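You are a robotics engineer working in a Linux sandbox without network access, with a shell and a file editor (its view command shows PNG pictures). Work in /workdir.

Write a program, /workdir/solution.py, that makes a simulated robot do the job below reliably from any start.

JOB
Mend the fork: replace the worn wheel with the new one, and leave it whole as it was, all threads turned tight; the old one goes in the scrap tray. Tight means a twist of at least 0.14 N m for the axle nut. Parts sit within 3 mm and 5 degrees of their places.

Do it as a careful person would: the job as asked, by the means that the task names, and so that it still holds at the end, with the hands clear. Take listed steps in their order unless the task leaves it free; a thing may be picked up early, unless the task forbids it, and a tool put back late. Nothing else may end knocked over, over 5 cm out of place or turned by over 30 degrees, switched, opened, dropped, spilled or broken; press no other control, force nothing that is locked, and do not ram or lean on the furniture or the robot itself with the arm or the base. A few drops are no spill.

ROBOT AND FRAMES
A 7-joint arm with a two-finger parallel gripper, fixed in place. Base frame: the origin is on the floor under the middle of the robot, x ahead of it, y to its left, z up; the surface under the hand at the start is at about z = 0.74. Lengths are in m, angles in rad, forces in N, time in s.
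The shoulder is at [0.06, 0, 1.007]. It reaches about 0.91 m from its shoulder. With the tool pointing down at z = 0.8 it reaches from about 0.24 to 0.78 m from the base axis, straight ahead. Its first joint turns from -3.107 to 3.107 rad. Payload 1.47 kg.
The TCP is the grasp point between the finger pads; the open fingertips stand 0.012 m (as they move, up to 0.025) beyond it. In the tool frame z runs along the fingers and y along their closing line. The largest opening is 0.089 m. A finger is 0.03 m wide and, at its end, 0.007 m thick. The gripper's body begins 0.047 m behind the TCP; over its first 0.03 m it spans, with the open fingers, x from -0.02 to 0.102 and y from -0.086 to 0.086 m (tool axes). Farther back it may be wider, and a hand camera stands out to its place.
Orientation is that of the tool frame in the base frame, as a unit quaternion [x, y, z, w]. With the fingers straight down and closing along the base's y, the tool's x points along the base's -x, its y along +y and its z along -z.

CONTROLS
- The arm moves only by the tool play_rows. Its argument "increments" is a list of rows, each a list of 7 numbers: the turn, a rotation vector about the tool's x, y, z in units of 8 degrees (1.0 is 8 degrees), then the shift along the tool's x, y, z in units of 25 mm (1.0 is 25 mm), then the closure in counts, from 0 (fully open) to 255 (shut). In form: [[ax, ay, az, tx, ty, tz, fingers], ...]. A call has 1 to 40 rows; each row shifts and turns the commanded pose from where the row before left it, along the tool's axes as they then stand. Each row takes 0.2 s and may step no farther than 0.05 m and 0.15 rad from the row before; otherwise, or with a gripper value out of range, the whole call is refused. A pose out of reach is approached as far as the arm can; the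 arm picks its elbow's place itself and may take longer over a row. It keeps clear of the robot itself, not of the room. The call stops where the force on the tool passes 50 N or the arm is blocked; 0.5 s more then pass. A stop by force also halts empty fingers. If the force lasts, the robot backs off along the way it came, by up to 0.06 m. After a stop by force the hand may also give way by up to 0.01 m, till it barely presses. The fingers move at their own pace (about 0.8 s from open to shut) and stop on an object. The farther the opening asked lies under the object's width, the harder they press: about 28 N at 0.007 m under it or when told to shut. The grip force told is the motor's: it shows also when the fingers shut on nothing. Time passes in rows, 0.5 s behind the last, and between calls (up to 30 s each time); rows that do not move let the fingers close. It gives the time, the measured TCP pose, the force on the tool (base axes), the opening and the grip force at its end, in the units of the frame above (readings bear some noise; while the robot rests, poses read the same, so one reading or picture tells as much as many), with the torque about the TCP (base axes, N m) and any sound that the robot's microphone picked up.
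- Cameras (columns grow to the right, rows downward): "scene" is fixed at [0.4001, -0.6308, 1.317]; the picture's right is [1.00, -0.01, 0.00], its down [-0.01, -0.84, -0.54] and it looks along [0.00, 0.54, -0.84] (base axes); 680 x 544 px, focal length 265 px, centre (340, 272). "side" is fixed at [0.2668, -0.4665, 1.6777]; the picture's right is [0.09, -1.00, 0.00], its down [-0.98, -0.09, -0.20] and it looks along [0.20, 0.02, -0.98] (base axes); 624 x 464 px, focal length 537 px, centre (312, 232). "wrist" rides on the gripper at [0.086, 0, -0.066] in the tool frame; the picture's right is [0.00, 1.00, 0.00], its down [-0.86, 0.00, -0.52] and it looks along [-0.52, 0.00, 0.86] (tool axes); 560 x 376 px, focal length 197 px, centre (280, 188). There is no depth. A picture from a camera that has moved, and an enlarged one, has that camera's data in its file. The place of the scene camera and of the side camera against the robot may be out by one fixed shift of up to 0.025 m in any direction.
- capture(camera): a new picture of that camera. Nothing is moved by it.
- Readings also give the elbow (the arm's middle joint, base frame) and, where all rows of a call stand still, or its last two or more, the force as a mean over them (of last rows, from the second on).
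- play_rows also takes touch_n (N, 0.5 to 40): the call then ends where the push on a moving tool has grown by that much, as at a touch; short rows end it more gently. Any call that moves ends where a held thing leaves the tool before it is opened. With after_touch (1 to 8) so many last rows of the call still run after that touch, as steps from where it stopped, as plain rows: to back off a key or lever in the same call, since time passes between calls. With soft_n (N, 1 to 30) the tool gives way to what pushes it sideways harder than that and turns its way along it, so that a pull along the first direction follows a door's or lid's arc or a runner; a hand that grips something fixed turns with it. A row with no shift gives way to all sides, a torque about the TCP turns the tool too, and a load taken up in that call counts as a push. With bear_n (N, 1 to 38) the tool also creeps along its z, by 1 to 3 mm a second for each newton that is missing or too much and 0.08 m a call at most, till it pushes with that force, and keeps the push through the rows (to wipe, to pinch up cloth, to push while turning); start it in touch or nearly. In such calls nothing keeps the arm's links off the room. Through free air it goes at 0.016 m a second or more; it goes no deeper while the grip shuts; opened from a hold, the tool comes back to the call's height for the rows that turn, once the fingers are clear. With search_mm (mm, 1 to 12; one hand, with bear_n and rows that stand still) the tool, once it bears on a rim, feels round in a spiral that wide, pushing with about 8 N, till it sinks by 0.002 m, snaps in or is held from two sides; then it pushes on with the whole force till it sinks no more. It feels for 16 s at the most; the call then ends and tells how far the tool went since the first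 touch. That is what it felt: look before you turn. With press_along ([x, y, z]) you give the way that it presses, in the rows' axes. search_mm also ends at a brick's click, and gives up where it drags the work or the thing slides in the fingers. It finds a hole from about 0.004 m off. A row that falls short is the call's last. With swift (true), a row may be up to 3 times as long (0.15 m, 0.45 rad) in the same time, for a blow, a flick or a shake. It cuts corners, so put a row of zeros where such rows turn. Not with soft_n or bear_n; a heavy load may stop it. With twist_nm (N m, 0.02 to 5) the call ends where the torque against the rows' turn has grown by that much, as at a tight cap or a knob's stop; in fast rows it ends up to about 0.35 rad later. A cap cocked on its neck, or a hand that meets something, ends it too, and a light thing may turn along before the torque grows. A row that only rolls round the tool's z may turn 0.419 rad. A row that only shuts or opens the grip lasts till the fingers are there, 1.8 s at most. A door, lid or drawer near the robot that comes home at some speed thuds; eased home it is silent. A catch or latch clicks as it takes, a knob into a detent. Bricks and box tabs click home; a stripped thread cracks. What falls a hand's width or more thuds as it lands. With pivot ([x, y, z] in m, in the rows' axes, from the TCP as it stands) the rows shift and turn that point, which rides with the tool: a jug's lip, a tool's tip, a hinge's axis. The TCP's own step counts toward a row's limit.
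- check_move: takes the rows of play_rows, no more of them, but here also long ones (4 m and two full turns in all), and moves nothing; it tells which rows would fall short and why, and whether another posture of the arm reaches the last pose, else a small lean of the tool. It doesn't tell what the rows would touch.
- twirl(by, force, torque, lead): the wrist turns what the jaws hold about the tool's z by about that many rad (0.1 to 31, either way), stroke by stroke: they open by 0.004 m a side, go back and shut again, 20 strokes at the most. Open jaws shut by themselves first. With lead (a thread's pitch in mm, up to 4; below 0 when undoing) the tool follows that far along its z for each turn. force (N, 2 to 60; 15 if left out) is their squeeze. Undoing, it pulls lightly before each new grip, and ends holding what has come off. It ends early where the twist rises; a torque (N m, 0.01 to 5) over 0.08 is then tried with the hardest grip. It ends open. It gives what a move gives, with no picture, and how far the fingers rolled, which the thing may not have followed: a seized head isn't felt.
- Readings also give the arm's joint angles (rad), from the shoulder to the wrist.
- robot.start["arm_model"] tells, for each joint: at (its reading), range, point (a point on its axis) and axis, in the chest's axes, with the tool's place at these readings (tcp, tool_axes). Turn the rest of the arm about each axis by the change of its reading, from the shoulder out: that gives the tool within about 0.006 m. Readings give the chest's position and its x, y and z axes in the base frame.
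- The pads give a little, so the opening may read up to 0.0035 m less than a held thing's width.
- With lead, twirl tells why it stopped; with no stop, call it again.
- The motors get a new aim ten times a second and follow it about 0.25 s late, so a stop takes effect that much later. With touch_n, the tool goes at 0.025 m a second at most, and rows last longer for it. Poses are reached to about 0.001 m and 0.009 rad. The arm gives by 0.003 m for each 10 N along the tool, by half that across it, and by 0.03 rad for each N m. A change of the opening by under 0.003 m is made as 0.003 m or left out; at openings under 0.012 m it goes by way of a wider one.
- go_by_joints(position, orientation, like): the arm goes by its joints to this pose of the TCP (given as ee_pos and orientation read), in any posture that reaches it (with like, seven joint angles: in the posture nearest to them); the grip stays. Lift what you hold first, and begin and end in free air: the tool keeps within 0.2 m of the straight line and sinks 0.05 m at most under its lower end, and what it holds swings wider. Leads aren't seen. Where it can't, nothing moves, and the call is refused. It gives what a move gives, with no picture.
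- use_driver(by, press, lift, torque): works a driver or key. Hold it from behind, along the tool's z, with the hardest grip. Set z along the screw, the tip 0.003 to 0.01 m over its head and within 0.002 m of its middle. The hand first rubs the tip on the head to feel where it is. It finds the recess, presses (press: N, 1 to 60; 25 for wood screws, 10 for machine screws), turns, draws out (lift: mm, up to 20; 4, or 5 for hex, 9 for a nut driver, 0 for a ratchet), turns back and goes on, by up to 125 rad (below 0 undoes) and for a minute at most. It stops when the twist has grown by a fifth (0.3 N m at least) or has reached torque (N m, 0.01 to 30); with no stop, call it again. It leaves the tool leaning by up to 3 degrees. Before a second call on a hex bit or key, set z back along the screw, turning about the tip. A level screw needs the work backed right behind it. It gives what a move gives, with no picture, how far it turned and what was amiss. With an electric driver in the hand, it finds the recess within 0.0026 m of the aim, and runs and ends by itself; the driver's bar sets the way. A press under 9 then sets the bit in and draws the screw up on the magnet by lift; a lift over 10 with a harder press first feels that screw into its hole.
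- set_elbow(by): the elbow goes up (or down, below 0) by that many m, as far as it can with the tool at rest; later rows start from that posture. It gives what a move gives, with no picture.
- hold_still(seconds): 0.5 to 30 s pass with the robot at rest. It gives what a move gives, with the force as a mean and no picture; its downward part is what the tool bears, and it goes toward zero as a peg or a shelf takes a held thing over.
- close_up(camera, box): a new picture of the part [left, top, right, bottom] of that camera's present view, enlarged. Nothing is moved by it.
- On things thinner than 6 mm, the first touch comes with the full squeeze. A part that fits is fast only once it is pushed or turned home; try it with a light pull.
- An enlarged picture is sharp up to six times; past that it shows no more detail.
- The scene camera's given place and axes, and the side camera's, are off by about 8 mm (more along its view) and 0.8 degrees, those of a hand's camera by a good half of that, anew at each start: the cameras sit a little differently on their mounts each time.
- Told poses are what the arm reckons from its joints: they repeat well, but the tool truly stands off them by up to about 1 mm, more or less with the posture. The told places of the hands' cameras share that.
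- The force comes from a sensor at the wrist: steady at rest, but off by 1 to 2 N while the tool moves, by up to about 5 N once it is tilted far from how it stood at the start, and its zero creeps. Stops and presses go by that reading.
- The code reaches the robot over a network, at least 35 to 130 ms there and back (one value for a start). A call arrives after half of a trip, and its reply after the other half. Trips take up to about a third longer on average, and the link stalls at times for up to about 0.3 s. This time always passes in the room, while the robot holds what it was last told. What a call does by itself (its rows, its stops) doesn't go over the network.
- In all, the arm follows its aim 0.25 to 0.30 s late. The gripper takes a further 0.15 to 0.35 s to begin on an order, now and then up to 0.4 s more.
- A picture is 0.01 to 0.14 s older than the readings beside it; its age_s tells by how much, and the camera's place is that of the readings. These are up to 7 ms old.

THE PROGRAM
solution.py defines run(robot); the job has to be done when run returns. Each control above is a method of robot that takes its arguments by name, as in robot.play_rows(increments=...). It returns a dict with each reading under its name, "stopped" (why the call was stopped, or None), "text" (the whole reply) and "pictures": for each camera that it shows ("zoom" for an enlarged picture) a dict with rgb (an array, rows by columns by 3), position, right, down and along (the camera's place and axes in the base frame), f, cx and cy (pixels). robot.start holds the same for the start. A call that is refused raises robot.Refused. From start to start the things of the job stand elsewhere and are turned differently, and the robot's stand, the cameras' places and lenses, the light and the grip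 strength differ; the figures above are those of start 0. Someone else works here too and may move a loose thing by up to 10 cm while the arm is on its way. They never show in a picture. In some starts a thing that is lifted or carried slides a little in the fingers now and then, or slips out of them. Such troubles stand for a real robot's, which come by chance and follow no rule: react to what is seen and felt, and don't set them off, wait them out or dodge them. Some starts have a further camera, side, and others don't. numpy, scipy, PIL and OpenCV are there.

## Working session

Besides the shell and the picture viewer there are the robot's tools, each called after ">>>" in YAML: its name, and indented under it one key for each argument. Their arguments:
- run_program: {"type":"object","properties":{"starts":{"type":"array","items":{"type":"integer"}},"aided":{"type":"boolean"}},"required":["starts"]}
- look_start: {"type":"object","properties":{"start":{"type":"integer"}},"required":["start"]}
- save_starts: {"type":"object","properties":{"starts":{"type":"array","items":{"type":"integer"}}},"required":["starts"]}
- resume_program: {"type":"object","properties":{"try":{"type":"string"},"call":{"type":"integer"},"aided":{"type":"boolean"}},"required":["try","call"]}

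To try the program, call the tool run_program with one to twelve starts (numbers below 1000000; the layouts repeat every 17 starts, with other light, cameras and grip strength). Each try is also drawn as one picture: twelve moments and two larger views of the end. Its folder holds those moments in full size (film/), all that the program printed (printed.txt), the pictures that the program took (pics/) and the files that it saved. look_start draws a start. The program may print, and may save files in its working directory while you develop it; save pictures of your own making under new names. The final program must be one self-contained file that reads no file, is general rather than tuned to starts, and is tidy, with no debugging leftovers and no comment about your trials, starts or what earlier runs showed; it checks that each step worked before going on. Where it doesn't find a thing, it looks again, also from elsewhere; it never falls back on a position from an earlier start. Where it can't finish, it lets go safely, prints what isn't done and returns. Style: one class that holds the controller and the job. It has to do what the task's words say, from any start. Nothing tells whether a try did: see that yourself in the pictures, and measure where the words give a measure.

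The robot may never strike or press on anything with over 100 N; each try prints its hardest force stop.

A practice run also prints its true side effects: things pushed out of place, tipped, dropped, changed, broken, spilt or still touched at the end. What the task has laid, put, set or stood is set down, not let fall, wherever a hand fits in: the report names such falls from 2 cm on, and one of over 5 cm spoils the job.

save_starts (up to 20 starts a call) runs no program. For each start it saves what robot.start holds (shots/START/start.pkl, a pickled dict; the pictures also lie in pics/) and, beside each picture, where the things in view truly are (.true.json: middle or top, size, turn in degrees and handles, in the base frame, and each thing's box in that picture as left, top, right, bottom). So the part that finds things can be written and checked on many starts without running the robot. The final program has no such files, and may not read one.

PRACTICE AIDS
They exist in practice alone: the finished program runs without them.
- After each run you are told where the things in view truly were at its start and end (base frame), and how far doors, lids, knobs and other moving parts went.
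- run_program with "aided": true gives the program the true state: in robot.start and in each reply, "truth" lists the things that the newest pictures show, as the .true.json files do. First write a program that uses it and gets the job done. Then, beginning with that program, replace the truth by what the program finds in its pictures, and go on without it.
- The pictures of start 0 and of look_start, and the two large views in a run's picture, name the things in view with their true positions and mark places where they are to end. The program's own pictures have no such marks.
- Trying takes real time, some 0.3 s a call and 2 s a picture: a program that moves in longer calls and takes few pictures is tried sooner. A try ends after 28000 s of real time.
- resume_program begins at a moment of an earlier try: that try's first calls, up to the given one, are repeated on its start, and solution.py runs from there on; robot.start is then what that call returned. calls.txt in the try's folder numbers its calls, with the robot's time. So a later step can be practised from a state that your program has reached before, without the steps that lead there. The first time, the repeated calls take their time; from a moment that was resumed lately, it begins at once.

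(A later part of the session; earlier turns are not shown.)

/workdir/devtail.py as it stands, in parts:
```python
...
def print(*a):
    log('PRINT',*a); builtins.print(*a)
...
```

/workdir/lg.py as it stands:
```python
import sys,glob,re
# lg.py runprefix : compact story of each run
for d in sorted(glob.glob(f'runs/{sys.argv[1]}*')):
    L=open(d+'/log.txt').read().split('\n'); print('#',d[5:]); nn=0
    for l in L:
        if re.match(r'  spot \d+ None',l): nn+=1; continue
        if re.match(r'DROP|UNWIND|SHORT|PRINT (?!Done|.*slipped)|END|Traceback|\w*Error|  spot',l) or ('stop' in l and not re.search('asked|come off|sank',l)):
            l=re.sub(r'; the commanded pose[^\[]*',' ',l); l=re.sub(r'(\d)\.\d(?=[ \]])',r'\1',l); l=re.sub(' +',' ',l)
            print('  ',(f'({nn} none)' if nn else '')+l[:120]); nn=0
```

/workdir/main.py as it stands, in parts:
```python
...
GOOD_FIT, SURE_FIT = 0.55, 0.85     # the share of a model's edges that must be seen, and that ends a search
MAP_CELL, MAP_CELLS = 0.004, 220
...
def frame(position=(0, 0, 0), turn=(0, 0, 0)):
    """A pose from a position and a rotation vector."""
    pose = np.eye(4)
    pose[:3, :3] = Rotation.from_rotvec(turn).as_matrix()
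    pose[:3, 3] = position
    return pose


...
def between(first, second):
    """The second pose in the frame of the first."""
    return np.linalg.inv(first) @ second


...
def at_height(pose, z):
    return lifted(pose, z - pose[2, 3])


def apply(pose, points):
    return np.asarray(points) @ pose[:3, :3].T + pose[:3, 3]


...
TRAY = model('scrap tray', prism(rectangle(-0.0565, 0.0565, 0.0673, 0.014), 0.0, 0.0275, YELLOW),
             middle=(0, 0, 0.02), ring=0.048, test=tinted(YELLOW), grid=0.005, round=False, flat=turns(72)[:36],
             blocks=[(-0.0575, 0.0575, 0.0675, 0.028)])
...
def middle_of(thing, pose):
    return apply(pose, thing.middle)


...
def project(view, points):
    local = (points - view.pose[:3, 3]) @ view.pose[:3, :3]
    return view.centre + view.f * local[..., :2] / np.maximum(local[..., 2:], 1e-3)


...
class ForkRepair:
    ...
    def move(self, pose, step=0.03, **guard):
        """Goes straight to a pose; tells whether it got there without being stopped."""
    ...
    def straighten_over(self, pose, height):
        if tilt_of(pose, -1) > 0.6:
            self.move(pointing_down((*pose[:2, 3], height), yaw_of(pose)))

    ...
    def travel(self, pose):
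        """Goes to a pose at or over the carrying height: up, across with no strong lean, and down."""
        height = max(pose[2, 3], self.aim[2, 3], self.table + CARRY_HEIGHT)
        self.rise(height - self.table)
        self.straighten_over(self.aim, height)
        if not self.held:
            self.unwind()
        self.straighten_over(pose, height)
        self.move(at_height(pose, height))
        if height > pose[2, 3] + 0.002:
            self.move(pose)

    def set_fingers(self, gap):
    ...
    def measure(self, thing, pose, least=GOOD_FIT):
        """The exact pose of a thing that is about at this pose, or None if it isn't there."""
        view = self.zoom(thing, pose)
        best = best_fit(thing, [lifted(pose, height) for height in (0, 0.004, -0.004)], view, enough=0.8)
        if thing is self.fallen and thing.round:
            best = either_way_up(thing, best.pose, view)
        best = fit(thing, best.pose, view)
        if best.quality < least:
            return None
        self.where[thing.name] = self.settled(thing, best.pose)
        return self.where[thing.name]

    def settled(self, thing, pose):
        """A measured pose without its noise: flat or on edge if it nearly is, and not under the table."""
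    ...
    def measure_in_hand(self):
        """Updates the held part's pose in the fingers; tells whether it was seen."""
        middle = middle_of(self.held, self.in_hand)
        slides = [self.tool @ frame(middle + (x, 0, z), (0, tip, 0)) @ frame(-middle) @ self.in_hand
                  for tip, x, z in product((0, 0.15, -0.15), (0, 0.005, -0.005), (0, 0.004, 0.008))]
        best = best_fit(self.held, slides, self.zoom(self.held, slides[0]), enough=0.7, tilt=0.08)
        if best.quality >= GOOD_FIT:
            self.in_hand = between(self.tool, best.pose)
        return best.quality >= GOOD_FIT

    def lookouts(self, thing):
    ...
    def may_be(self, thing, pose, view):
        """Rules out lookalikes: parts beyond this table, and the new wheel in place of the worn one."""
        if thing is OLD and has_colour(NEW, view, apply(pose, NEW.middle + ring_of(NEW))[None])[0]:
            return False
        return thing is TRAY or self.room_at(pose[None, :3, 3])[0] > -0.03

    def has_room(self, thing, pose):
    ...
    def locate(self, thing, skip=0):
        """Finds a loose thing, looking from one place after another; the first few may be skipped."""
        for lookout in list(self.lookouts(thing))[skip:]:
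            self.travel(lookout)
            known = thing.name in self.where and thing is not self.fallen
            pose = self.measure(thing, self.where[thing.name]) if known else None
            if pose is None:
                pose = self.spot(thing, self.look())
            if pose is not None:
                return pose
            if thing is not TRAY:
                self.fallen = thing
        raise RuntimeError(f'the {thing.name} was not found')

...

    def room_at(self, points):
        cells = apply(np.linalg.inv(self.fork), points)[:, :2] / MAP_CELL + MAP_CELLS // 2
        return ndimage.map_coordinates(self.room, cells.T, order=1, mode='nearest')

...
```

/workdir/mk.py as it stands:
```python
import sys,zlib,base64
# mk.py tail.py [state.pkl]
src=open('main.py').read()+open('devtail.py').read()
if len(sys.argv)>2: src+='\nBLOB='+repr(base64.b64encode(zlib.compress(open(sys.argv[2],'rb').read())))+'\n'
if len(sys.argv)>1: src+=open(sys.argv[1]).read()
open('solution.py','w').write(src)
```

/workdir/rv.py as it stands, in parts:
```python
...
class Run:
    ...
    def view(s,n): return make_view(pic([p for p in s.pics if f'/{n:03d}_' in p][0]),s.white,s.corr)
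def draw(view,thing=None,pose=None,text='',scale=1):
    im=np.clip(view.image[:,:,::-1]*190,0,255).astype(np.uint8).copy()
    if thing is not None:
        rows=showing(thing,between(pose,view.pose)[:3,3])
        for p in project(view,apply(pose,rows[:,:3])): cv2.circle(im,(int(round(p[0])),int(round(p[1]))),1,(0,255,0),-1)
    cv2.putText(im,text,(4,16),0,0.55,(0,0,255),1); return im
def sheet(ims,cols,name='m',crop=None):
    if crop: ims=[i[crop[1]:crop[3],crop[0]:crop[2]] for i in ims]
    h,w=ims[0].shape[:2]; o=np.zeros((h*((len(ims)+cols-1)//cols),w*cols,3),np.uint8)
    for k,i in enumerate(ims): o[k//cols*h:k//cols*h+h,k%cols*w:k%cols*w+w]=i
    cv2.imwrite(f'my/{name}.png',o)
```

>>> run_program:
  starts: [87,88,89,90]
  aided: true

```text
start 87: the program ran to its end; ended at 1168 s after 585 calls; force stops 1, the hardest at 50 N; side effects: none; picture: runs/031_start87/film.png
truly, at the start (base frame, m): new wheel middle [0.267, 0.523, 0.757], turned 92.0 degrees; red fork leg middle [0.397, 0.409, 0.812], turned -45.0 degrees; axle nut middle [0.382, 0.424, 0.824], turned -45.0 degrees; worn wheel middle [0.382, 0.424, 0.789], turned -45.0 degrees; scrap tray top [0.49, 0.231, 0.744], turned -48.0 degrees; scrap tray middle [0.49, 0.231, 0.754], turned -48.0 degrees
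truly, at the end (base frame, m): new wheel middle [0.382, 0.424, 0.789], turned -171.0 degrees; red fork leg middle [0.398, 0.409, 0.812], turned -45.0 degrees; axle nut middle [0.382, 0.424, 0.824], turned -22.0 degrees; worn wheel middle [0.492, 0.23, 0.761], turned 100.0 degrees; scrap tray top [0.491, 0.231, 0.744], turned -48.0 degrees; scrap tray middle [0.491, 0.231, 0.754], turned -48.0 degrees; fork leaflet middle [0.597, 0.53, 0.873], turned -51.0 degrees
Trying again: the worn wheel slipped out of the fingers.
Trying again: the worn wheel slipped out of the fingers.
For now, the axle nut could not be gripped.
Done: the new wheel is fitted, the nut is home and tight, and the worn wheel lies in the tray.

start 88: the program ran to its end; ended at 1128 s after 575 calls; force stops 0; side effects: none; picture: runs/031_start88/film.png
truly, at the start (base frame, m): new wheel middle [0.198, 0.596, 0.757], turned -54.0 degrees; red fork leg middle [0.342, 0.52, 0.812], turned 0.0 degrees; axle nut middle [0.32, 0.52, 0.824], turned 0.0 degrees; worn wheel middle [0.32, 0.52, 0.789], turned 0.0 degrees; scrap tray top [0.548, 0.499, 0.744], turned -18.0 degrees; scrap tray middle [0.548, 0.499, 0.754], turned -18.0 degrees
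truly, at the end (base frame, m): new wheel middle [0.32, 0.519, 0.789], turned -60.0 degrees; red fork leg middle [0.343, 0.52, 0.812], turned 0.0 degrees; axle nut middle [0.32, 0.52, 0.824], turned -6.0 degrees; worn wheel middle [0.549, 0.5, 0.761], turned 22.0 degrees; scrap tray top [0.548, 0.5, 0.744], turned -18.0 degrees; scrap tray middle [0.548, 0.5, 0.754], turned -18.0 degrees; fork leaflet middle [0.382, 0.839, 0.873], turned 3.0 degrees
Trying again: the worn wheel slipped out of the fingers.
For now, the axle nut could not be gripped.
Trying again: the axle nut slipped out of the fingers.
Done: the new wheel is fitted, the nut is home and tight, and the worn wheel lies in the tray.

start 89: the program ran to its end; ended at 1243 s after 682 calls; force stops 0; side effects: none; picture: runs/031_start89/film.png
truly, at the start (base frame, m): new wheel middle [0.105, 0.603, 0.757], turned 10.0 degrees; red fork leg middle [0.242, 0.52, 0.812], turned 0.0 degrees; axle nut middle [0.22, 0.52, 0.824], turned 0.0 degrees; worn wheel middle [0.22, 0.52, 0.789], turned 0.0 degrees; scrap tray top [0.397, 0.478, 0.744], turned -5.0 degrees; scrap tray middle [0.397, 0.478, 0.754], turned -5.0 degrees
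truly, at the end (base frame, m): new wheel middle [0.22, 0.52, 0.789], turned 3.0 degrees; red fork leg middle [0.242, 0.52, 0.812], turned 0.0 degrees; axle nut middle [0.22, 0.52, 0.824], turned -48.0 degrees; worn wheel middle [0.398, 0.477, 0.761], turned 12.0 degrees; scrap tray top [0.397, 0.478, 0.744], turned -5.0 degrees; scrap tray middle [0.397, 0.478, 0.754], turned -5.0 degrees; fork leaflet middle [0.344, 0.788, 0.873], turned -8.0 degrees
Trying again: the worn wheel slipped out of the fingers.
For now, the axle nut could not be gripped.
Done: the new wheel is fitted, the nut is home and tight, and the worn wheel lies in the tray.

start 90: the program ran to its end; ended at 1449 s after 898 calls; force stops 0; side effects: none; picture: runs/031_start90/film.png
truly, at the start (base frame, m): new wheel middle [0.226, 0.336, 0.757], turned -55.0 degrees; red fork leg middle [0.442, 0.52, 0.812], turned 0.0 degrees; axle nut middle [0.42, 0.52, 0.824], turned 0.0 degrees; worn wheel middle [0.42, 0.52, 0.789], turned 0.0 degrees; scrap tray top [0.648, 0.471, 0.744], turned 8.0 degrees
truly, at the end (base frame, m): new wheel middle [0.42, 0.52, 0.789], turned 84.0 degrees; red fork leg middle [0.443, 0.52, 0.812], turned 0.0 degrees; axle nut middle [0.42, 0.52, 0.824], turned -44.0 degrees; worn wheel middle [0.651, 0.475, 0.761], turned -5.0 degrees; scrap tray top [0.648, 0.472, 0.744], turned 7.0 degrees; scrap tray middle [0.648, 0.472, 0.754], turned 7.0 degrees; fork leaflet middle [0.491, 0.814, 0.873], turned 11.0 degrees
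Trying again: the worn wheel slipped out of the fingers.
For now, the axle nut could not be gripped.
Done: the new wheel is fitted, the nut is home and tight, and the worn wheel lies in the tray.
```

```bash
cd /workdir; python lg.py 031 | cut -c1-150; grep -n -B12 -A6 "50 N\|passed" runs/031_start87/log.txt | cut -c1-220 | head -50
```

```text
# 031_start87
    spot 74 [213 -60 0. ] y177 t0 cpu0.3
   DROP 83 worn wheel to [200 -79 21. ] tilt 0
    spot 90 [200 -80 4] y44 t0 cpu0.3
   UNWIND 111 was 2 [1.107, 0.007, 0.192, 1.679, -0.003, 1.457, 0.003]
    stop 123 play_rows 15 stopped in row 9: the held thing left the tool [0.1755, 0.4177, 0.8032] [0.1, -0.4, 0]
    spot 129 [-141 -150 -0. ] y44 t0 cpu0.3
   DROP staged nut 132.8613982296224
    spot 249 [-23 29 5] y44 t0 cpu0.2
   (2 none) spot 290 [-22 29 4] y44 t0 cpu3.2
    spot 309 [115. 14 86] y-13 t126 cpu3.1
   (2 none) spot 348 [-101 210 14] y-177 t90 cpu2.7
    stop 351 play_rows None stopped in row 3: the force on the tool passed its limit at 50 N (the readings are from after t
   SHORT 356 row 3 (row 3: the arm is stretched; short by 0.002 m and 0.087 rad)
   SHORT 357 row 1 (row 1: the arm is stretched; short by 0.002 m and 0.087 rad)
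   SHORT 358 row 1 (row 1: the arm is stretched; short by 0.004 m and 0.087 rad)
   SHORT 359 row 1 (row 1: the arm is stretched; short by 0.004 m and 0.087 rad)
   (1 none) spot 381 [-22 28 5] y-135 t0 cpu2.9
    spot 401 [-23. 29. 5.] y44 t0 cpu3.7
    spot 420 [-22 29 5] y44 t0 cpu3.6
   PRINT For now, the axle nut could not be gripped.
   END 585 1167 49.065663332 elbow 1.085 wound 0.69
# 031_start88
   DROP 78 worn wheel to [211 -37 21] tilt 0
    spot 85 [212 -37 4] y-0 t0 cpu0.2
   DROP staged nut 172.8721949587726
   (2 none) spot 257 [-35 3 5] y-0 t0 cpu2.3
   (2 none) spot 292 [-34 3 4] y-0 t0 cpu2.3
   (1 none) spot 319 [-34 3 5] y-0 t0 cpu3.2
   (1 none) spot 344 [-34 3 3] y-0 t0 cpu2.8
    spot 364 [-34 3 3] y-0 t0 cpu3.0
    spot 383 [-34 3 4] y-0 t0 cpu3.2
   PRINT For now, the axle nut could not be gripped.
    stop 529 play_rows 15 stopped in row 12: the held thing left the tool [0.2096, 0.5202, 0.8228] [0.9, 0.5, -0]
    spot 535 [-109 20 -0. ] y-0 t0 cpu0.4
   END 575 1128 42.452455821 elbow 1.0819 wound 0.94
# 031_start89
   DROP 78 worn wheel to [191 -23 21] tilt 0
    spot 85 [191. -23 4] y-0 t0 cpu0.3
   UNWIND 105 was 2.28 [1.3, 0.005, 0.225, 1.682, -0.003, 1.45, 0.005]
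   DROP staged nut 174.55923534738884
    spot 179 [-114 -171 -0. ] y-0 t0 cpu0.1
   (2 none) spot 265 [-34 4. 6] y-0 t3 cpu2.7
   (5 none) spot 335 [-33 5. 4] y-0 t0 cpu4.2
   (1 none) spot 364 [-33 4. 3] y-0 t4 cpu3.9
   (4 none) spot 424 [-33 5 3] y-0 t0 cpu4.9
   (3 none) spot 477 [-33 4 3] y-0 t0 cpu4.9
   (3 none) spot 528 [-33 5 3] y-0 t0 cpu4.8
   PRINT For now, the axle nut could not be gripped.
   END 682 1242 98.048101353 elbow 1.181 wound 1.45
# 031_start90
   DROP 78 worn wheel to [221 -66 20] tilt 0
    spot 85 [222 -66 3] y0 t0 cpu0.2
    spot 99 [222 -66 4. ] y0 t0 cpu0.2
    spot 149 [231 -44 4. ] y0 t0 cpu0.3
   DROP staged nut 233.3342784712425
   (6 none) spot 297 [-16 -26 2] y0 t0 cpu1.5
   (6 none) spot 375 [-16 -26 2] y0 t0 cpu2.3
   (5 none) spot 441 [-16 -26 2] y0 t0 cpu2.4
   SHORT 444 row 1 (row 1: the arm is stretched; short by 0.003 m and 0.035 rad)
   (5 none) spot 509 [-16 -26 2] y0 t0 cpu2.4
   (4 none) spot 568 [-17 -27. 19] y0 t173 cpu2.1
   (4 none) spot 626 [-16 -26 3] y0 t0 cpu1.8
   (3 none) spot 674 [-16 -26 4] y0 t0 cpu1.7
   (3 none) spot 722 [-16 -26 3] y0 t0 cpu2.4
   PRINT For now, the axle nut could not be gripped.
   END 898 1449 105.299055806 elbow 1.0641 wound 1.96
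23-  measure 43 fork leg q0.95 [-0.7 -0.2 67. ] y0.1 t0.0 err [-0.8 -0.5 -0. ] true tilt 1
24-  inhand 45 q0.93 [ 0.3 -0.5  0.5] t1.2 0.036 F [0.2, 0.0, 0.8] err [-0.4 -0.6 -0.1] true tilt 1
25-  parking_pose 46 [  30.7 -150.3   -0. ] y-0.3 t0.0 cpu0.3
26-  inhand 48 q0.97 [ 0.7 -0.4  0.4] t1.3 0.036 F [0.1, -0.2, -0.8] err [-0.9 -0.6 -0.7] true tilt 0
27-  inhand 50 q0.98 [ 0.3 -0.4  0.2] t1.2 0.036 F [0.1, -0.1, -0.5] err [-0.8  0.2 -0.4] true tilt 0
28-  lower 51 -0.2 off [-0.5 -0.1] [0.0, -0.5, 0.3]
29-== 53 287s transfer worn wheel scrap
30-  measure 56 worn wheel q0.82 [ 0.   0.1 31.7] y0.0 t0.0 err [-0.8 -0.2  0.2] true tilt 0
31-  choose_grasp 56 [ 0.   0.1 52.6] y180.0 t180.0 view cpu0.0
32-  measure 61 worn wheel q0.82 [-0.3  0.2 31.9] y0.0 t0.0 err [-1.2 -0.1  0.4] true tilt 0
33-  measure 63 worn wheel q0.75 [-0.8  0.1 31.7] y0.0 t0.0 err [-1.7 -0.2  0.2] true tilt 0
34-  inhand 65 q0.75 [ 0.9 -0.4 -0.4] t0.4 0.0755 F [0.5, 0.0, 0.3] err [-1.7 -0.5  0.4] true tilt 1
35:  measure 69 scrap tray q0.50 None 
36-  measure 74 scrap tray q0.72 [213.6 -60.4   0. ] y177.0 t0.0 err [-0.  -0.3 -0. ] true tilt 0
37-  spot 74 [213.6 -60.4   0. ] y177.0 t0.0 cpu0.3
38-  inhand 77 q0.85 [ 0.9 -0.2 -2.2] t0.3 0.0755 F [0.1, -0.3, -1.7] err [-1.4 -0.4  0.1] true tilt 0
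39-  inhand 79 q0.85 [ 0.7 -0.3 -2.2] t0.3 0.0755 F [-0.1, -0.2, -1.5] err [-1.  -0.5  0.1] true tilt 0
40-  measure 80 scrap tray q0.57 [213.2 -60.4   0.3] y177.0 t0.0 err [-0.5 -0.3  0.3] true tilt 0
41-DROP 83 worn wheel to [200.9 -79.9  21. ] tilt 0
--
135-    stop 294 play_rows 5 stopped in row 12: the force on the tool changed by as much as was asked; the commanded pose now lies on the r [0.3854, 0.4616, 0.8295] [-0.5, -0.6, 1.0]
136-  measure 295 axle nut q0.71 [-24.2  29.2   6.4] y44.9 t0.0 err [-0.4 -0.1 -0.1] true tilt 0
137-  measure 309 axle nut q0.65 [115.   14.7  86.6] y-13.1 t126.2 err [133.6 -14.4  69.8] true tilt 0
138-  spot 309 [115.   14.7  86.6] y-13.1 t126.2 cpu3.1
139-  choose_grasp 309 [104.1  20.6 103.4] y171.2 t161.1 view cpu0.1
140-  measure 314 axle nut q0.10 None 
141-  measure 316 axle nut q0.20 None 
142-  spot 327 None cpu1.2
143-  spot 337 None cpu2.1
144-  measure 348 axle nut q0.67 [-101.2  210.9   14.1] y-177.9 t90.0 err [-77.6 188.1   1.1] true tilt 0
145-  spot 348 [-101.2  210.9   14.1] y-177.9 t90.0 cpu2.7
146-  choose_grasp 348 [-107.3  213.9   36.3] y95.1 t161.3 view cpu0.1
147:    stop 351 play_rows None stopped in row 3: the force on the tool passed its limit at 50 N (the readings are from after the stop); the c [0.4495, 0.654, 0.9113] [-0.1, 0.0, 0.0]
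148-    stop 352 play_rows 5 stopped in row 4: the force on the tool changed by as much as was asked; the commanded pose now lies on the ro [0.4494, 0.6538, 0.9057] [-0.3, -0.6, 0.5]
149-  measure 353 axle nut q0.00 None 
150-SHORT 356  row 3 (row 3: the arm is stretched; short by 0.002 m and 0.087 rad)
151-SHORT 357  row 1 (row 1: the arm is stretched; short by 0.002 m and 0.087 rad)
152-SHORT 358  row 1 (row 1: the arm is stretched; short by 0.004 m and 0.087 rad)
153-SHORT 359  row 1 (row 1: the arm is stretched; short by 0.004 m and 0.087 rad)
```

```bash
cd /workdir; cat > t11.py <<'E'
from rv import *
r=Run('031_start87')
L=[l for l in open(r.d+'/calls.txt')]
print(''.join(l[:110]+'\n' for l in L[338:353]))
w=[p for p in r.pics if 'wrist' in p]
print([p[-14:] for p in r.pics if 330<int(p.split('/')[-1][:3])<420])
E
python t11.py
```

```text
339 689.0 s capture

340 689.1 s close_up

341 689.6 s close_up

342 689.8 s close_up

343 690.0 s close_up

344 691.6 s close_up

345 691.9 s close_up

346 692.1 s close_up

347 692.7 s close_up

348 692.9 s close_up

349 694.0 s play_rows

350 696.9 s play_rows

351 698.2 s play_rows

352 699.6 s play_rows

353 699.7 s close_up


['s/331_zoom.png', 's/332_zoom.png', 's/333_zoom.png', 's/334_zoom.png', 's/335_zoom.png', 's/336_zoom.png', 's/342_zoom.png', 's/344_zoom.png', '/350_wrist.png', 's/351_zoom.png', 's/352_zoom.png', 's/353_zoom.png', 's/354_zoom.png', 's/355_zoom.png', '/358_wrist.png', 's/359_zoom.png', 's/360_zoom.png', 's/361_zoom.png', 's/362_zoom.png', 's/363_zoom.png', 's/364_zoom.png', 's/365_zoom.png', '/367_wrist.png', 's/368_zoom.png', 's/369_zoom.png', 's/371_zoom.png', 's/372_zoom.png', 's/373_zoom.png', 's/374_zoom.png', 's/375_zoom.png', 's/376_zoom.png', 's/377_zoom.png', 's/382_zoom.png', '/389_wrist.png',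 's/390_zoom.png', 's/391_zoom.png', 's/392_zoom.png', 's/393_zoom.png', 's/394_zoom.png', 's/395_zoom.png', 's/396_zoom.png', '/399_wrist.png', 's/400_zoom.png', 's/401_zoom.png', 's/402_zoom.png', 's/403_zoom.png', 's/404_zoom.png', 's/405_zoom.png', 's/406_zoom.png', 's/407_zoom.png', 's/408_zoom.png', 's/409_zoom.png', 's/410_zoom.png', 's/416_zoom.png']
```

```bash
cd /workdir; cat > t11.py <<'E'
from rv import *
r=Run('031_start87')
ims=[draw(r.view(n),text=str(n)) for n in (367,377,382)]
w0=int([p for p in r.pics if 'wrist' in p][1].split('/')[-1][:3]); ims.append(draw(r.view(w0),text='survey'))
room=cv2.imread(r.d+'/room.png'); v=r.view(w0)
steps=(np.arange(MAP_CELLS)-MAP_CELLS//2)*MAP_CELL
g=room[:,:,0].astype(float)
for i,j in zip(*np.nonzero(np.abs(g-128)<9)):
    p=project(v,apply(r.fork,(steps[i],steps[j],0))); cv2.circle(ims[-1],(int(p[0]),int(p[1])),1,(0,0,255),-1)
p=project(v,apply(r.fork,(-0.101,0.211,0.014))); cv2.circle(ims[-1],(int(p[0]),int(p[1])),5,(0,255,0),1)
sheet(ims,2)
E
python t11.py
```

```text
(no output)
```

View /workdir/my/m.png

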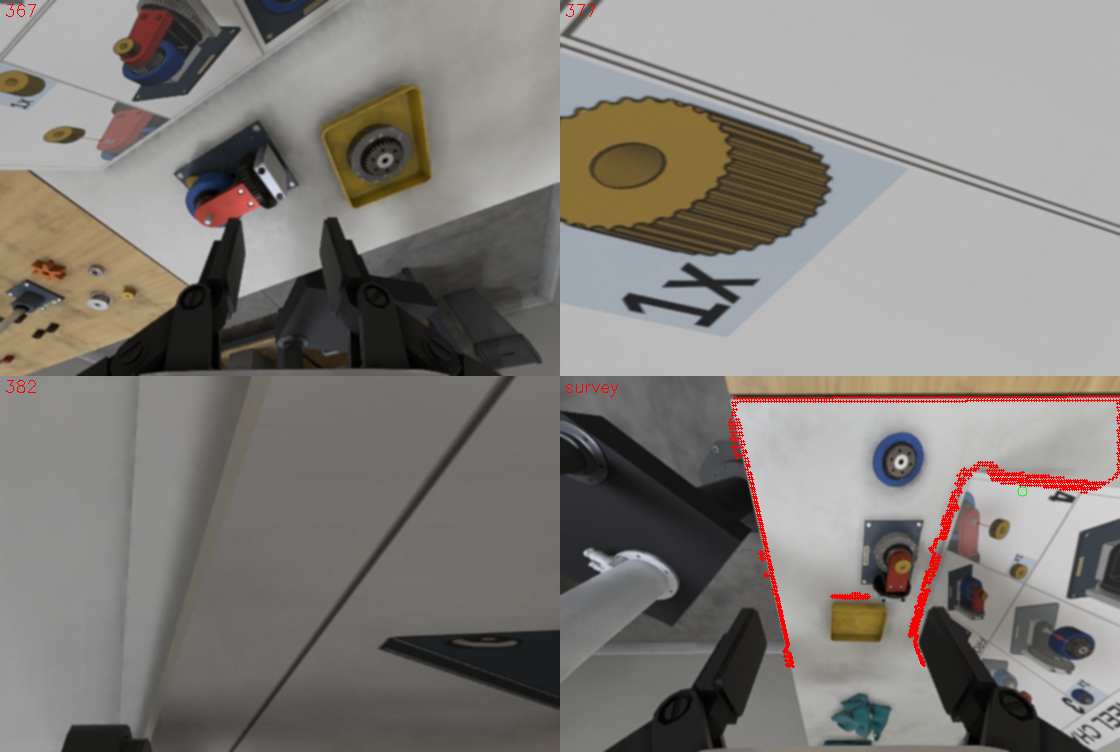

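```bash
cd /workdir; cat > ed6.py <<'E'
s=open('main.py').read()
def rep(a,b,n=1):
    global s
    assert s.count(a)==n,(s.count(a),a); s=s.replace(a,b)
rep('''        self.straighten_over(pose, height)
        self.move(at_height(pose, height))
        if height > pose[2, 3] + 0.002:
            self.move(pose)
''','''        self.straighten_over(pose, height)
        guard = dict(touch_n=8) if self.behind_fork(pose) or self.behind_fork(self.aim) else {}
        if (self.move(at_height(pose, height), **guard) or not guard) and height > pose[2, 3] + 0.002:
            self.move(pose, **guard)
''')
rep('''        if best.quality < least:
            return None
        self.where[thing.name] = self.settled(thing, best.pose)
        return self.where[thing.name]
''','''        return self.settled(thing, best.pose) if best.quality >= least else None
''')
rep('''        return thing is TRAY or self.room_at(pose[None, :3, 3])[0] > -0.03
''','''        if thing is TRAY or thing.name not in self.where:
            return True
        return self.room_at(pose[None, :3, 3])[0] > (0.01 if self.behind_fork(pose) else -0.03)
''')
rep('''        if best.quality >= GOOD_FIT:
            return self.measure(thing, best.pose)

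''','''        pose = self.measure(thing, best.pose) if best.quality >= GOOD_FIT else None
        return pose if pose is None or not self.behind_fork(pose) else self.confirm(thing, pose)

    def confirm(self, thing, pose):
        """Measures a thing again from a step aside, which tells it from a drawing of it on the leaflet."""
        self.travel(frame(-0.06 * self.fork[:3, 1]) @ self.aim)
        again = self.measure(thing, pose)
        if again is not None and np.linalg.norm(middle_of(thing, again) - middle_of(thing, pose)) < 0.006:
            return again

''')
rep('''            if pose is not None:
                return pose
            if thing is not TRAY:''','''            if pose is not None:
                self.where[thing.name] = pose
                return pose
            if thing is not TRAY:''')
rep('''    def room_at(self, points):''','''    def behind_fork(self, pose):
        """Whether a pose is on the fork's far side, where the leaflet stands up from the table."""
        return self.room is not None and between(self.fork, pose)[1, 3] > 0.07

    def room_at(self, points):''')
open('main.py','w').write(s)
E
python ed6.py; python -c "import main"; awk 'length>120{print FILENAME":"FNR": "length}' main.py; grep -h "corr" runs/02[1-9]*/log.txt runs/03*/log.txt | sed -E "s/.*\{//" | sort | awk '!s[substr($0,1,20)]++' | head -60 | cut -c1-140
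```

```text
'new wheel': '[   0.7 -150.7   -0.1] y90.3 t0.0', 'scrap tray': '[213.1   4.4  -0.2] y153.9 t0.0'}
'new wheel': '[  -0.2 -150.    -0.1] y90.1 t0.0', 'scrap tray': '[211.1   3.4  -0.3] y153.7 t0.0'}
'new wheel': '[  31.4 -157.6   -0.1] y89.7 t0.0', 'scrap tray': '[185.   35.3   0.1] y-163.6 t0.0'}
'new wheel': '[  32.8 -159.9   -0.1] y90.5 t0.0', 'scrap tray': '[186.2  33.8  -0.3] y-163.3 t0.0'}
'new wheel': '[ -93.7 -157.7   -0.1] y90.3 t0.0', 'scrap tray': '[211.  -61.5  -0.1] y169.2 t0.0'}
'new wheel': '[ -94.6 -157.5   -0.1] y89.9 t0.0', 'scrap tray': '[209.6 -61.7  -0.2] y166.6 t0.0'}
'new wheel': '[-106.5 -108.7   -0.2] y89.9 t0.0', 'scrap tray': '[192.9  89.   -0.1] y-156.3 t0.0'}
'new wheel': '[-112.8   83.    -0.1] y0.3 t0.0', 'scrap tray': '[182.3 -41.9   0. ] y175.1 t0.0'}
'new wheel': '[-113.9   83.    -0.2] y0.1 t0.0', 'scrap tray': '[180.9 -42.1  -0.1] y175.0 t0.0'}
'new wheel': '[-114.    83.    -0.1] y0.0 t0.0', 'scrap tray': '[180.9 -41.8  -0.1] y175.2 t0.0'}
'new wheel': '[-115.1  -99.    -0.2] y45.4 t0.0', 'scrap tray': '[229.7 -31.7  -0.1] y145.4 t0.0'}
'new wheel': '[-118.3  -84.    -0.2] y89.7 t0.0', 'scrap tray': '[195.3  -7.3  -0.1] y167.1 t0.0'}
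'new wheel': '[-119.2  -84.3   -0.2] y89.9 t0.0', 'scrap tray': '[192.2  -6.8  -0. ] y168.7 t0.0'}
'new wheel': '[-120.    55.4   -0.2] y-0.3 t0.0', 'scrap tray': '[191.2  44.4  -0. ] y18.4 t0.0'}
'new wheel': '[-130.7 -144.    -0.2] y45.0 t0.0', 'scrap tray': '[221.5   2.7  -0. ] y-179.9 t0.0'}
'new wheel': '[-131.8  -72.3   -0.2] y90.2 t0.0', 'scrap tray': '[ 168.5 -125.2   -0. ] y-149.6 t0.0'}
'new wheel': '[-133.1   82.9   -0.2] y90.3 t0.0', 'scrap tray': '[218.6 -34.9  -0.3] y-158.3 t0.0'}
'new wheel': '[-134.1   83.1   -0.1] y90.2 t0.0', 'scrap tray': '[215.7 -35.5  -0.1] y-160.7 t0.0'}
'new wheel': '[-136.3  -72.7   -0.2] y45.0 t0.0', 'scrap tray': '[ 188.1 -126.3   -0.1] y165.3 t0.0'}
'new wheel': '[-147.4   27.3   -0.1] y90.4 t0.0', 'scrap tray': '[ 147.6 -136.1   -0.1] y-152.7 t0.0'}
'new wheel': '[-148.2   28.3   -0.1] y89.7 t0.0', 'scrap tray': '[ 147.4 -136.2   -0.2] y-151.8 t0.0'}
'new wheel': '[-149.1  -11.1   -0.2] y44.8 t0.0', 'scrap tray': '[220.9 -60.3  -0.2] y176.8 t0.0'}
'new wheel': '[-190.2 -103.4   -0.1] y89.7 t0.0', 'scrap tray': '[ 172.3 -134.8   -0.1] y169.4 t0.0'}
'new wheel': '[-192.1 -184.6   -0.2] y0.4 t0.0', 'scrap tray': '[234.5 -49.2  -0.1] y7.5 t0.0'}
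'new wheel': '[-193.6 -183.2   -0.1] y-0.5 t0.0', 'scrap tray': '[234.1 -46.9  -0.1] y8.1 t0.0'}
```

```bash
cd /workdir; python mk.py staged.py
```

```text
(no output)
```

>>> run_program:
  starts: [87,104,91,92]
  aided: true

```text
start 87: the program ran to its end; ended at 1197 s after 623 calls; force stops 0; side effects: none; picture: runs/032_start87/film.png
truly, at the start (base frame, m): new wheel middle [0.267, 0.523, 0.757], turned 92.0 degrees; red fork leg middle [0.397, 0.409, 0.812], turned -45.0 degrees; axle nut middle [0.382, 0.424, 0.824], turned -45.0 degrees; worn wheel middle [0.382, 0.424, 0.789], turned -45.0 degrees; scrap tray top [0.49, 0.231, 0.744], turned -48.0 degrees; scrap tray middle [0.49, 0.231, 0.754], turned -48.0 degrees
truly, at the end (base frame, m): new wheel middle [0.382, 0.424, 0.789], turned -86.0 degrees; red fork leg middle [0.397, 0.409, 0.812], turned -45.0 degrees; axle nut middle [0.382, 0.424, 0.824], turned -67.0 degrees; worn wheel middle [0.491, 0.23, 0.761], turned 90.0 degrees; scrap tray top [0.49, 0.23, 0.744], turned -48.0 degrees; scrap tray middle [0.49, 0.23, 0.754], turned -48.0 degrees; fork leaflet middle [0.581, 0.513, 0.873], turned -46.0 degrees
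Trying again: the worn wheel slipped out of the fingers.
Trying again: the axle nut slipped out of the fingers.
Trying again: the fork leg slipped out of the fingers.
For now, the axle nut could not be gripped.
Done: the new wheel is fitted, the nut is home and tight, and the worn wheel lies in the tray.

start 104: the program ran to its end; ended at 1074 s after 548 calls; force stops 0; side effects: none; picture: runs/032_start104/film.png
truly, at the start (base frame, m): new wheel middle [0.267, 0.523, 0.757], turned 92.0 degrees; red fork leg middle [0.397, 0.409, 0.812], turned -45.0 degrees; axle nut middle [0.382, 0.424, 0.824], turned -45.0 degrees; worn wheel middle [0.382, 0.424, 0.789], turned -45.0 degrees; scrap tray top [0.49, 0.231, 0.744], turned -48.0 degrees; shaft nut middle [0.053, 0.598, 0.747], turned -45.0 degrees; roller bearing middle [0.117, 0.654, 0.744], turned 116.0 degrees; fork leaflet middle [0.581, 0.513, 0.873], turned -46.0 degrees; scrap tray middle [0.49, 0.231, 0.754], turned -48.0 degrees
truly, at the end (base frame, m): new wheel middle [0.382, 0.424, 0.789], turned -18.0 degrees; red fork leg middle [0.398, 0.409, 0.812], turned -45.0 degrees; axle nut middle [0.382, 0.424, 0.824], turned -77.0 degrees; worn wheel middle [0.491, 0.232, 0.761], turned -79.0 degrees; scrap tray top [0.491, 0.231, 0.744], turned -48.0 degrees; scrap tray middle [0.491, 0.231, 0.754], turned -48.0 degrees; fork leaflet middle [0.581, 0.513, 0.873], turned -46.0 degrees
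Trying again: the worn wheel slipped out of the fingers.
For now, the axle nut could not be gripped.
Done: the new wheel is fitted, the nut is home and tight, and the worn wheel lies in the tray.

start 91: the program ran to its end; ended at 1258 s after 689 calls; force stops 0; side effects: none; picture: runs/032_start91/film.png
truly, at the start (base frame, m): new wheel middle [-0.001, 0.675, 0.757], turned -151.0 degrees; red fork leg middle [0.142, 0.62, 0.812], turned 0.0 degrees; axle nut middle [0.12, 0.62, 0.824], turned 0.0 degrees; worn wheel middle [0.12, 0.62, 0.789], turned 0.0 degrees; scrap tray top [0.307, 0.663, 0.744], turned 19.0 degrees; shaft nut middle [-0.235, 0.51, 0.747], turned 0.0 degrees; roller bearing middle [-0.23, 0.595, 0.744], turned 161.0 degrees; belt pulley middle [-0.315, 0.525, 0.748], turned 0.0 degrees; orange star wheel middle [-0.305, 0.645, 0.747], turned 92.0 degrees
truly, at the end (base frame, m): new wheel middle [0.12, 0.62, 0.789], turned -145.0 degrees; red fork leg middle [0.142, 0.62, 0.812], turned 0.0 degrees; axle nut middle [0.12, 0.62, 0.824], turned 153.0 degrees; worn wheel middle [0.308, 0.661, 0.761], turned 96.0 degrees; scrap tray top [0.308, 0.662, 0.744], turned 19.0 degrees; scrap tray middle [0.308, 0.662, 0.754], turned 19.0 degrees; fork leaflet middle [0.185, 0.912, 0.873], turned 10.0 degrees
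Trying again: the worn wheel slipped out of the fingers.
For now, the axle nut could not be gripped.
Done: the new wheel is fitted, the nut is home and tight, and the worn wheel lies in the tray.

start 92: the program ran to its end; ended at 1063 s after 537 calls; force stops 0; side effects: none; picture: runs/032_start92/film.png
truly, at the start (base frame, m): new wheel middle [0.37, 0.482, 0.757], turned -19.0 degrees; red fork leg middle [0.52, 0.458, 0.812], turned -90.0 degrees; axle nut middle [0.52, 0.48, 0.824], turned -90.0 degrees; worn wheel middle [0.52, 0.48, 0.789], turned -90.0 degrees; scrap tray top [0.524, 0.275, 0.744], turned -116.0 degrees
truly, at the end (base frame, m): new wheel middle [0.52, 0.48, 0.789], turned 138.0 degrees; red fork leg middle [0.52, 0.459, 0.812], turned -90.0 degrees; axle nut middle [0.52, 0.48, 0.824], turned -88.0 degrees; worn wheel middle [0.522, 0.275, 0.761], turned -56.0 degrees; scrap tray top [0.524, 0.275, 0.744], turned -116.0 degrees; scrap tray middle [0.524, 0.275, 0.754], turned -116.0 degrees; fork leaflet middle [0.783, 0.464, 0.873], turned -91.0 degrees
Trying again: the worn wheel slipped out of the fingers.
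For now, the axle nut could not be gripped.
Done: the new wheel is fitted, the nut is home and tight, and the worn wheel lies in the tray.
```

```bash
cd /workdir; python lg.py 032 | cut -c1-120 | grep -v "spot.*cpu" ; grep -h "  spot [0-9]* \[" runs/032*/log.txt | awk '{$1="";$2="";print}' | sed -E 's/\.[0-9]//g; s/ +/ /g' | cut -c1-30 | tr '\n' ';'; cp main.py solution.py
```

```text
# 032_start104
   DROP 78 worn wheel to [203. -37 21] tilt 0
   DROP staged nut 205.39914649834768
   PRINT For now, the axle nut could not be gripped.
   END 548 1073 45.070400988 elbow 1.1911 wound 1.28
# 032_start87
   DROP 83 worn wheel to [204 -39 21. ] tilt 0
    stop 169 play_rows 15 stopped in row 11: the held thing left the tool [0.2607, 0.3746, 0.8169] [0.1, -0.4, 0]
   DROP staged nut 212.4146270714169
    stop 247 play_rows 15 stopped in row 7: the held thing left the tool [0.3136, 0.2787, 0.7956] [0.1, -0.3, 0]
   PRINT For now, the axle nut could not be gripped.
   END 623 1197 47.885162557 elbow 1.192 wound 1.36
# 032_start91
   DROP 80 worn wheel to [185 21 20] tilt 0
   DROP staged nut 242.99161034955407
   PRINT For now, the axle nut could not be gripped.
   SHORT 544 row 11 (row 11: the arm is stretched; short by 0.002 m and 0.122 rad)
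   SHORT 545 row 1 (row 1: the arm is stretched; short by 0.002 m and 0.087 rad)
   SHORT 546 row 1 (row 1: the arm is stretched; short by 0.002 m and 0.052 rad)
   SHORT 547 row 1 (row 1: the arm is stretched; short by 0.002 m and 0.052 rad)
   SHORT 548 row 3 (row 3: the arm is stretched; short by 0.005 m and 0.087 rad)
   SHORT 549 row 2 (row 2: the arm is stretched; short by 0.005 m and 0.105 rad)
   END 689 1257 68.382223113 elbow 1.051 wound 0.93
# 032_start92
   DROP 78 worn wheel to [203 -18 21] tilt 0
   DROP staged nut 164.05456468388996
   SHORT 286 row 4 (row 4: the arm is stretched; short by 0.002 m and 0.052 rad)
   SHORT 287 row 2 (row 2: the arm is stretched; short by 0.003 m and 0.07 rad)
   SHORT 301 row 1 (row 1: the arm is stretched; short by 0.001 m and 0.052 rad)
   SHORT 302 row 2 (row 2: the arm is stretched; short by 0.003 m and 0.122 rad)
   SHORT 303 row 3 (row 3: the arm is stretched; short by 0.003 m and 0.122 rad)
   SHORT 333 row 3 (row 3: the arm is stretched; short by 0.001 m and 0.052 rad)
   SHORT 334 row 1 (row 1: the arm is stretched; short by 0.002 m and 0.105 rad)
   PRINT For now, the axle nut could not be gripped.
   END 537 1062 43.042958282 elbow 1.04 wound 0.83
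 [204 -37. 4] y44 t0 cpu0; [-149 -100 -0. ] y44 t0 cpu0; [-30 -15 4] y44 t0 cpu3; [-30 -16. 4] y44 t0 cpu2; [-30 -15 5] y44 t0 cpu3; [-30 -15 6] y44 t0 cpu2; [-30 -16. 4] y44 t0 cpu3; [-30 -15 5] y44 t0 cpu2; [213 -60 0. ] y177 t0 cpu0; [204 -40. 4] y44 t0 cpu0; [ -48 -135 0. ] y44 t0 cpu0; [ 30 -151 0. ] y-2 t0 cpu0; [-29 -19 3] y44 t0 cpu0; [-29 -19. 3] y44 t0 cpu3; [112 -6 87] y5 t127 cpu1; [-28 -18 4] y44 t0 cpu1; [-29 -18 3] y44 t0 cpu2; [-29. -19 3. ] y44 t0 cpu2; [-28 -19 2] y44 t0 cpu2; [185 20. 4] y0 t0 cpu0; [-15 -29 1] y0 t0 cpu0; [128 -5 57] y20 t118 cpu3; [134 30 32] y20 t113 cpu2; [-13 -28 1] y0 t0 cpu2; [129 -2. 55] y20 t118 cpu2; [-13 -28 2. ] y0 t0 cpu3; [122 16 26. ] y20 t67 cpu3; [-19 -28 5] y0 t0 cpu0; [-96 -51 0. ] y0 t0 cpu0; [203 -18 4] y90 t0 cpu0; [ 36 -201 0] y90 t0 cpu0; [-28. 17 6] y-149 t20 cpu3; [-33 16 5] y-130 t0 cpu3; [-28 17 4] y-130 t18 cpu2; [-34. 16 6] y90 t0 cpu2; [-32 16 6] y90 t3 cpu3; [-32 16 7. ] y90 t3 cpu2;
```

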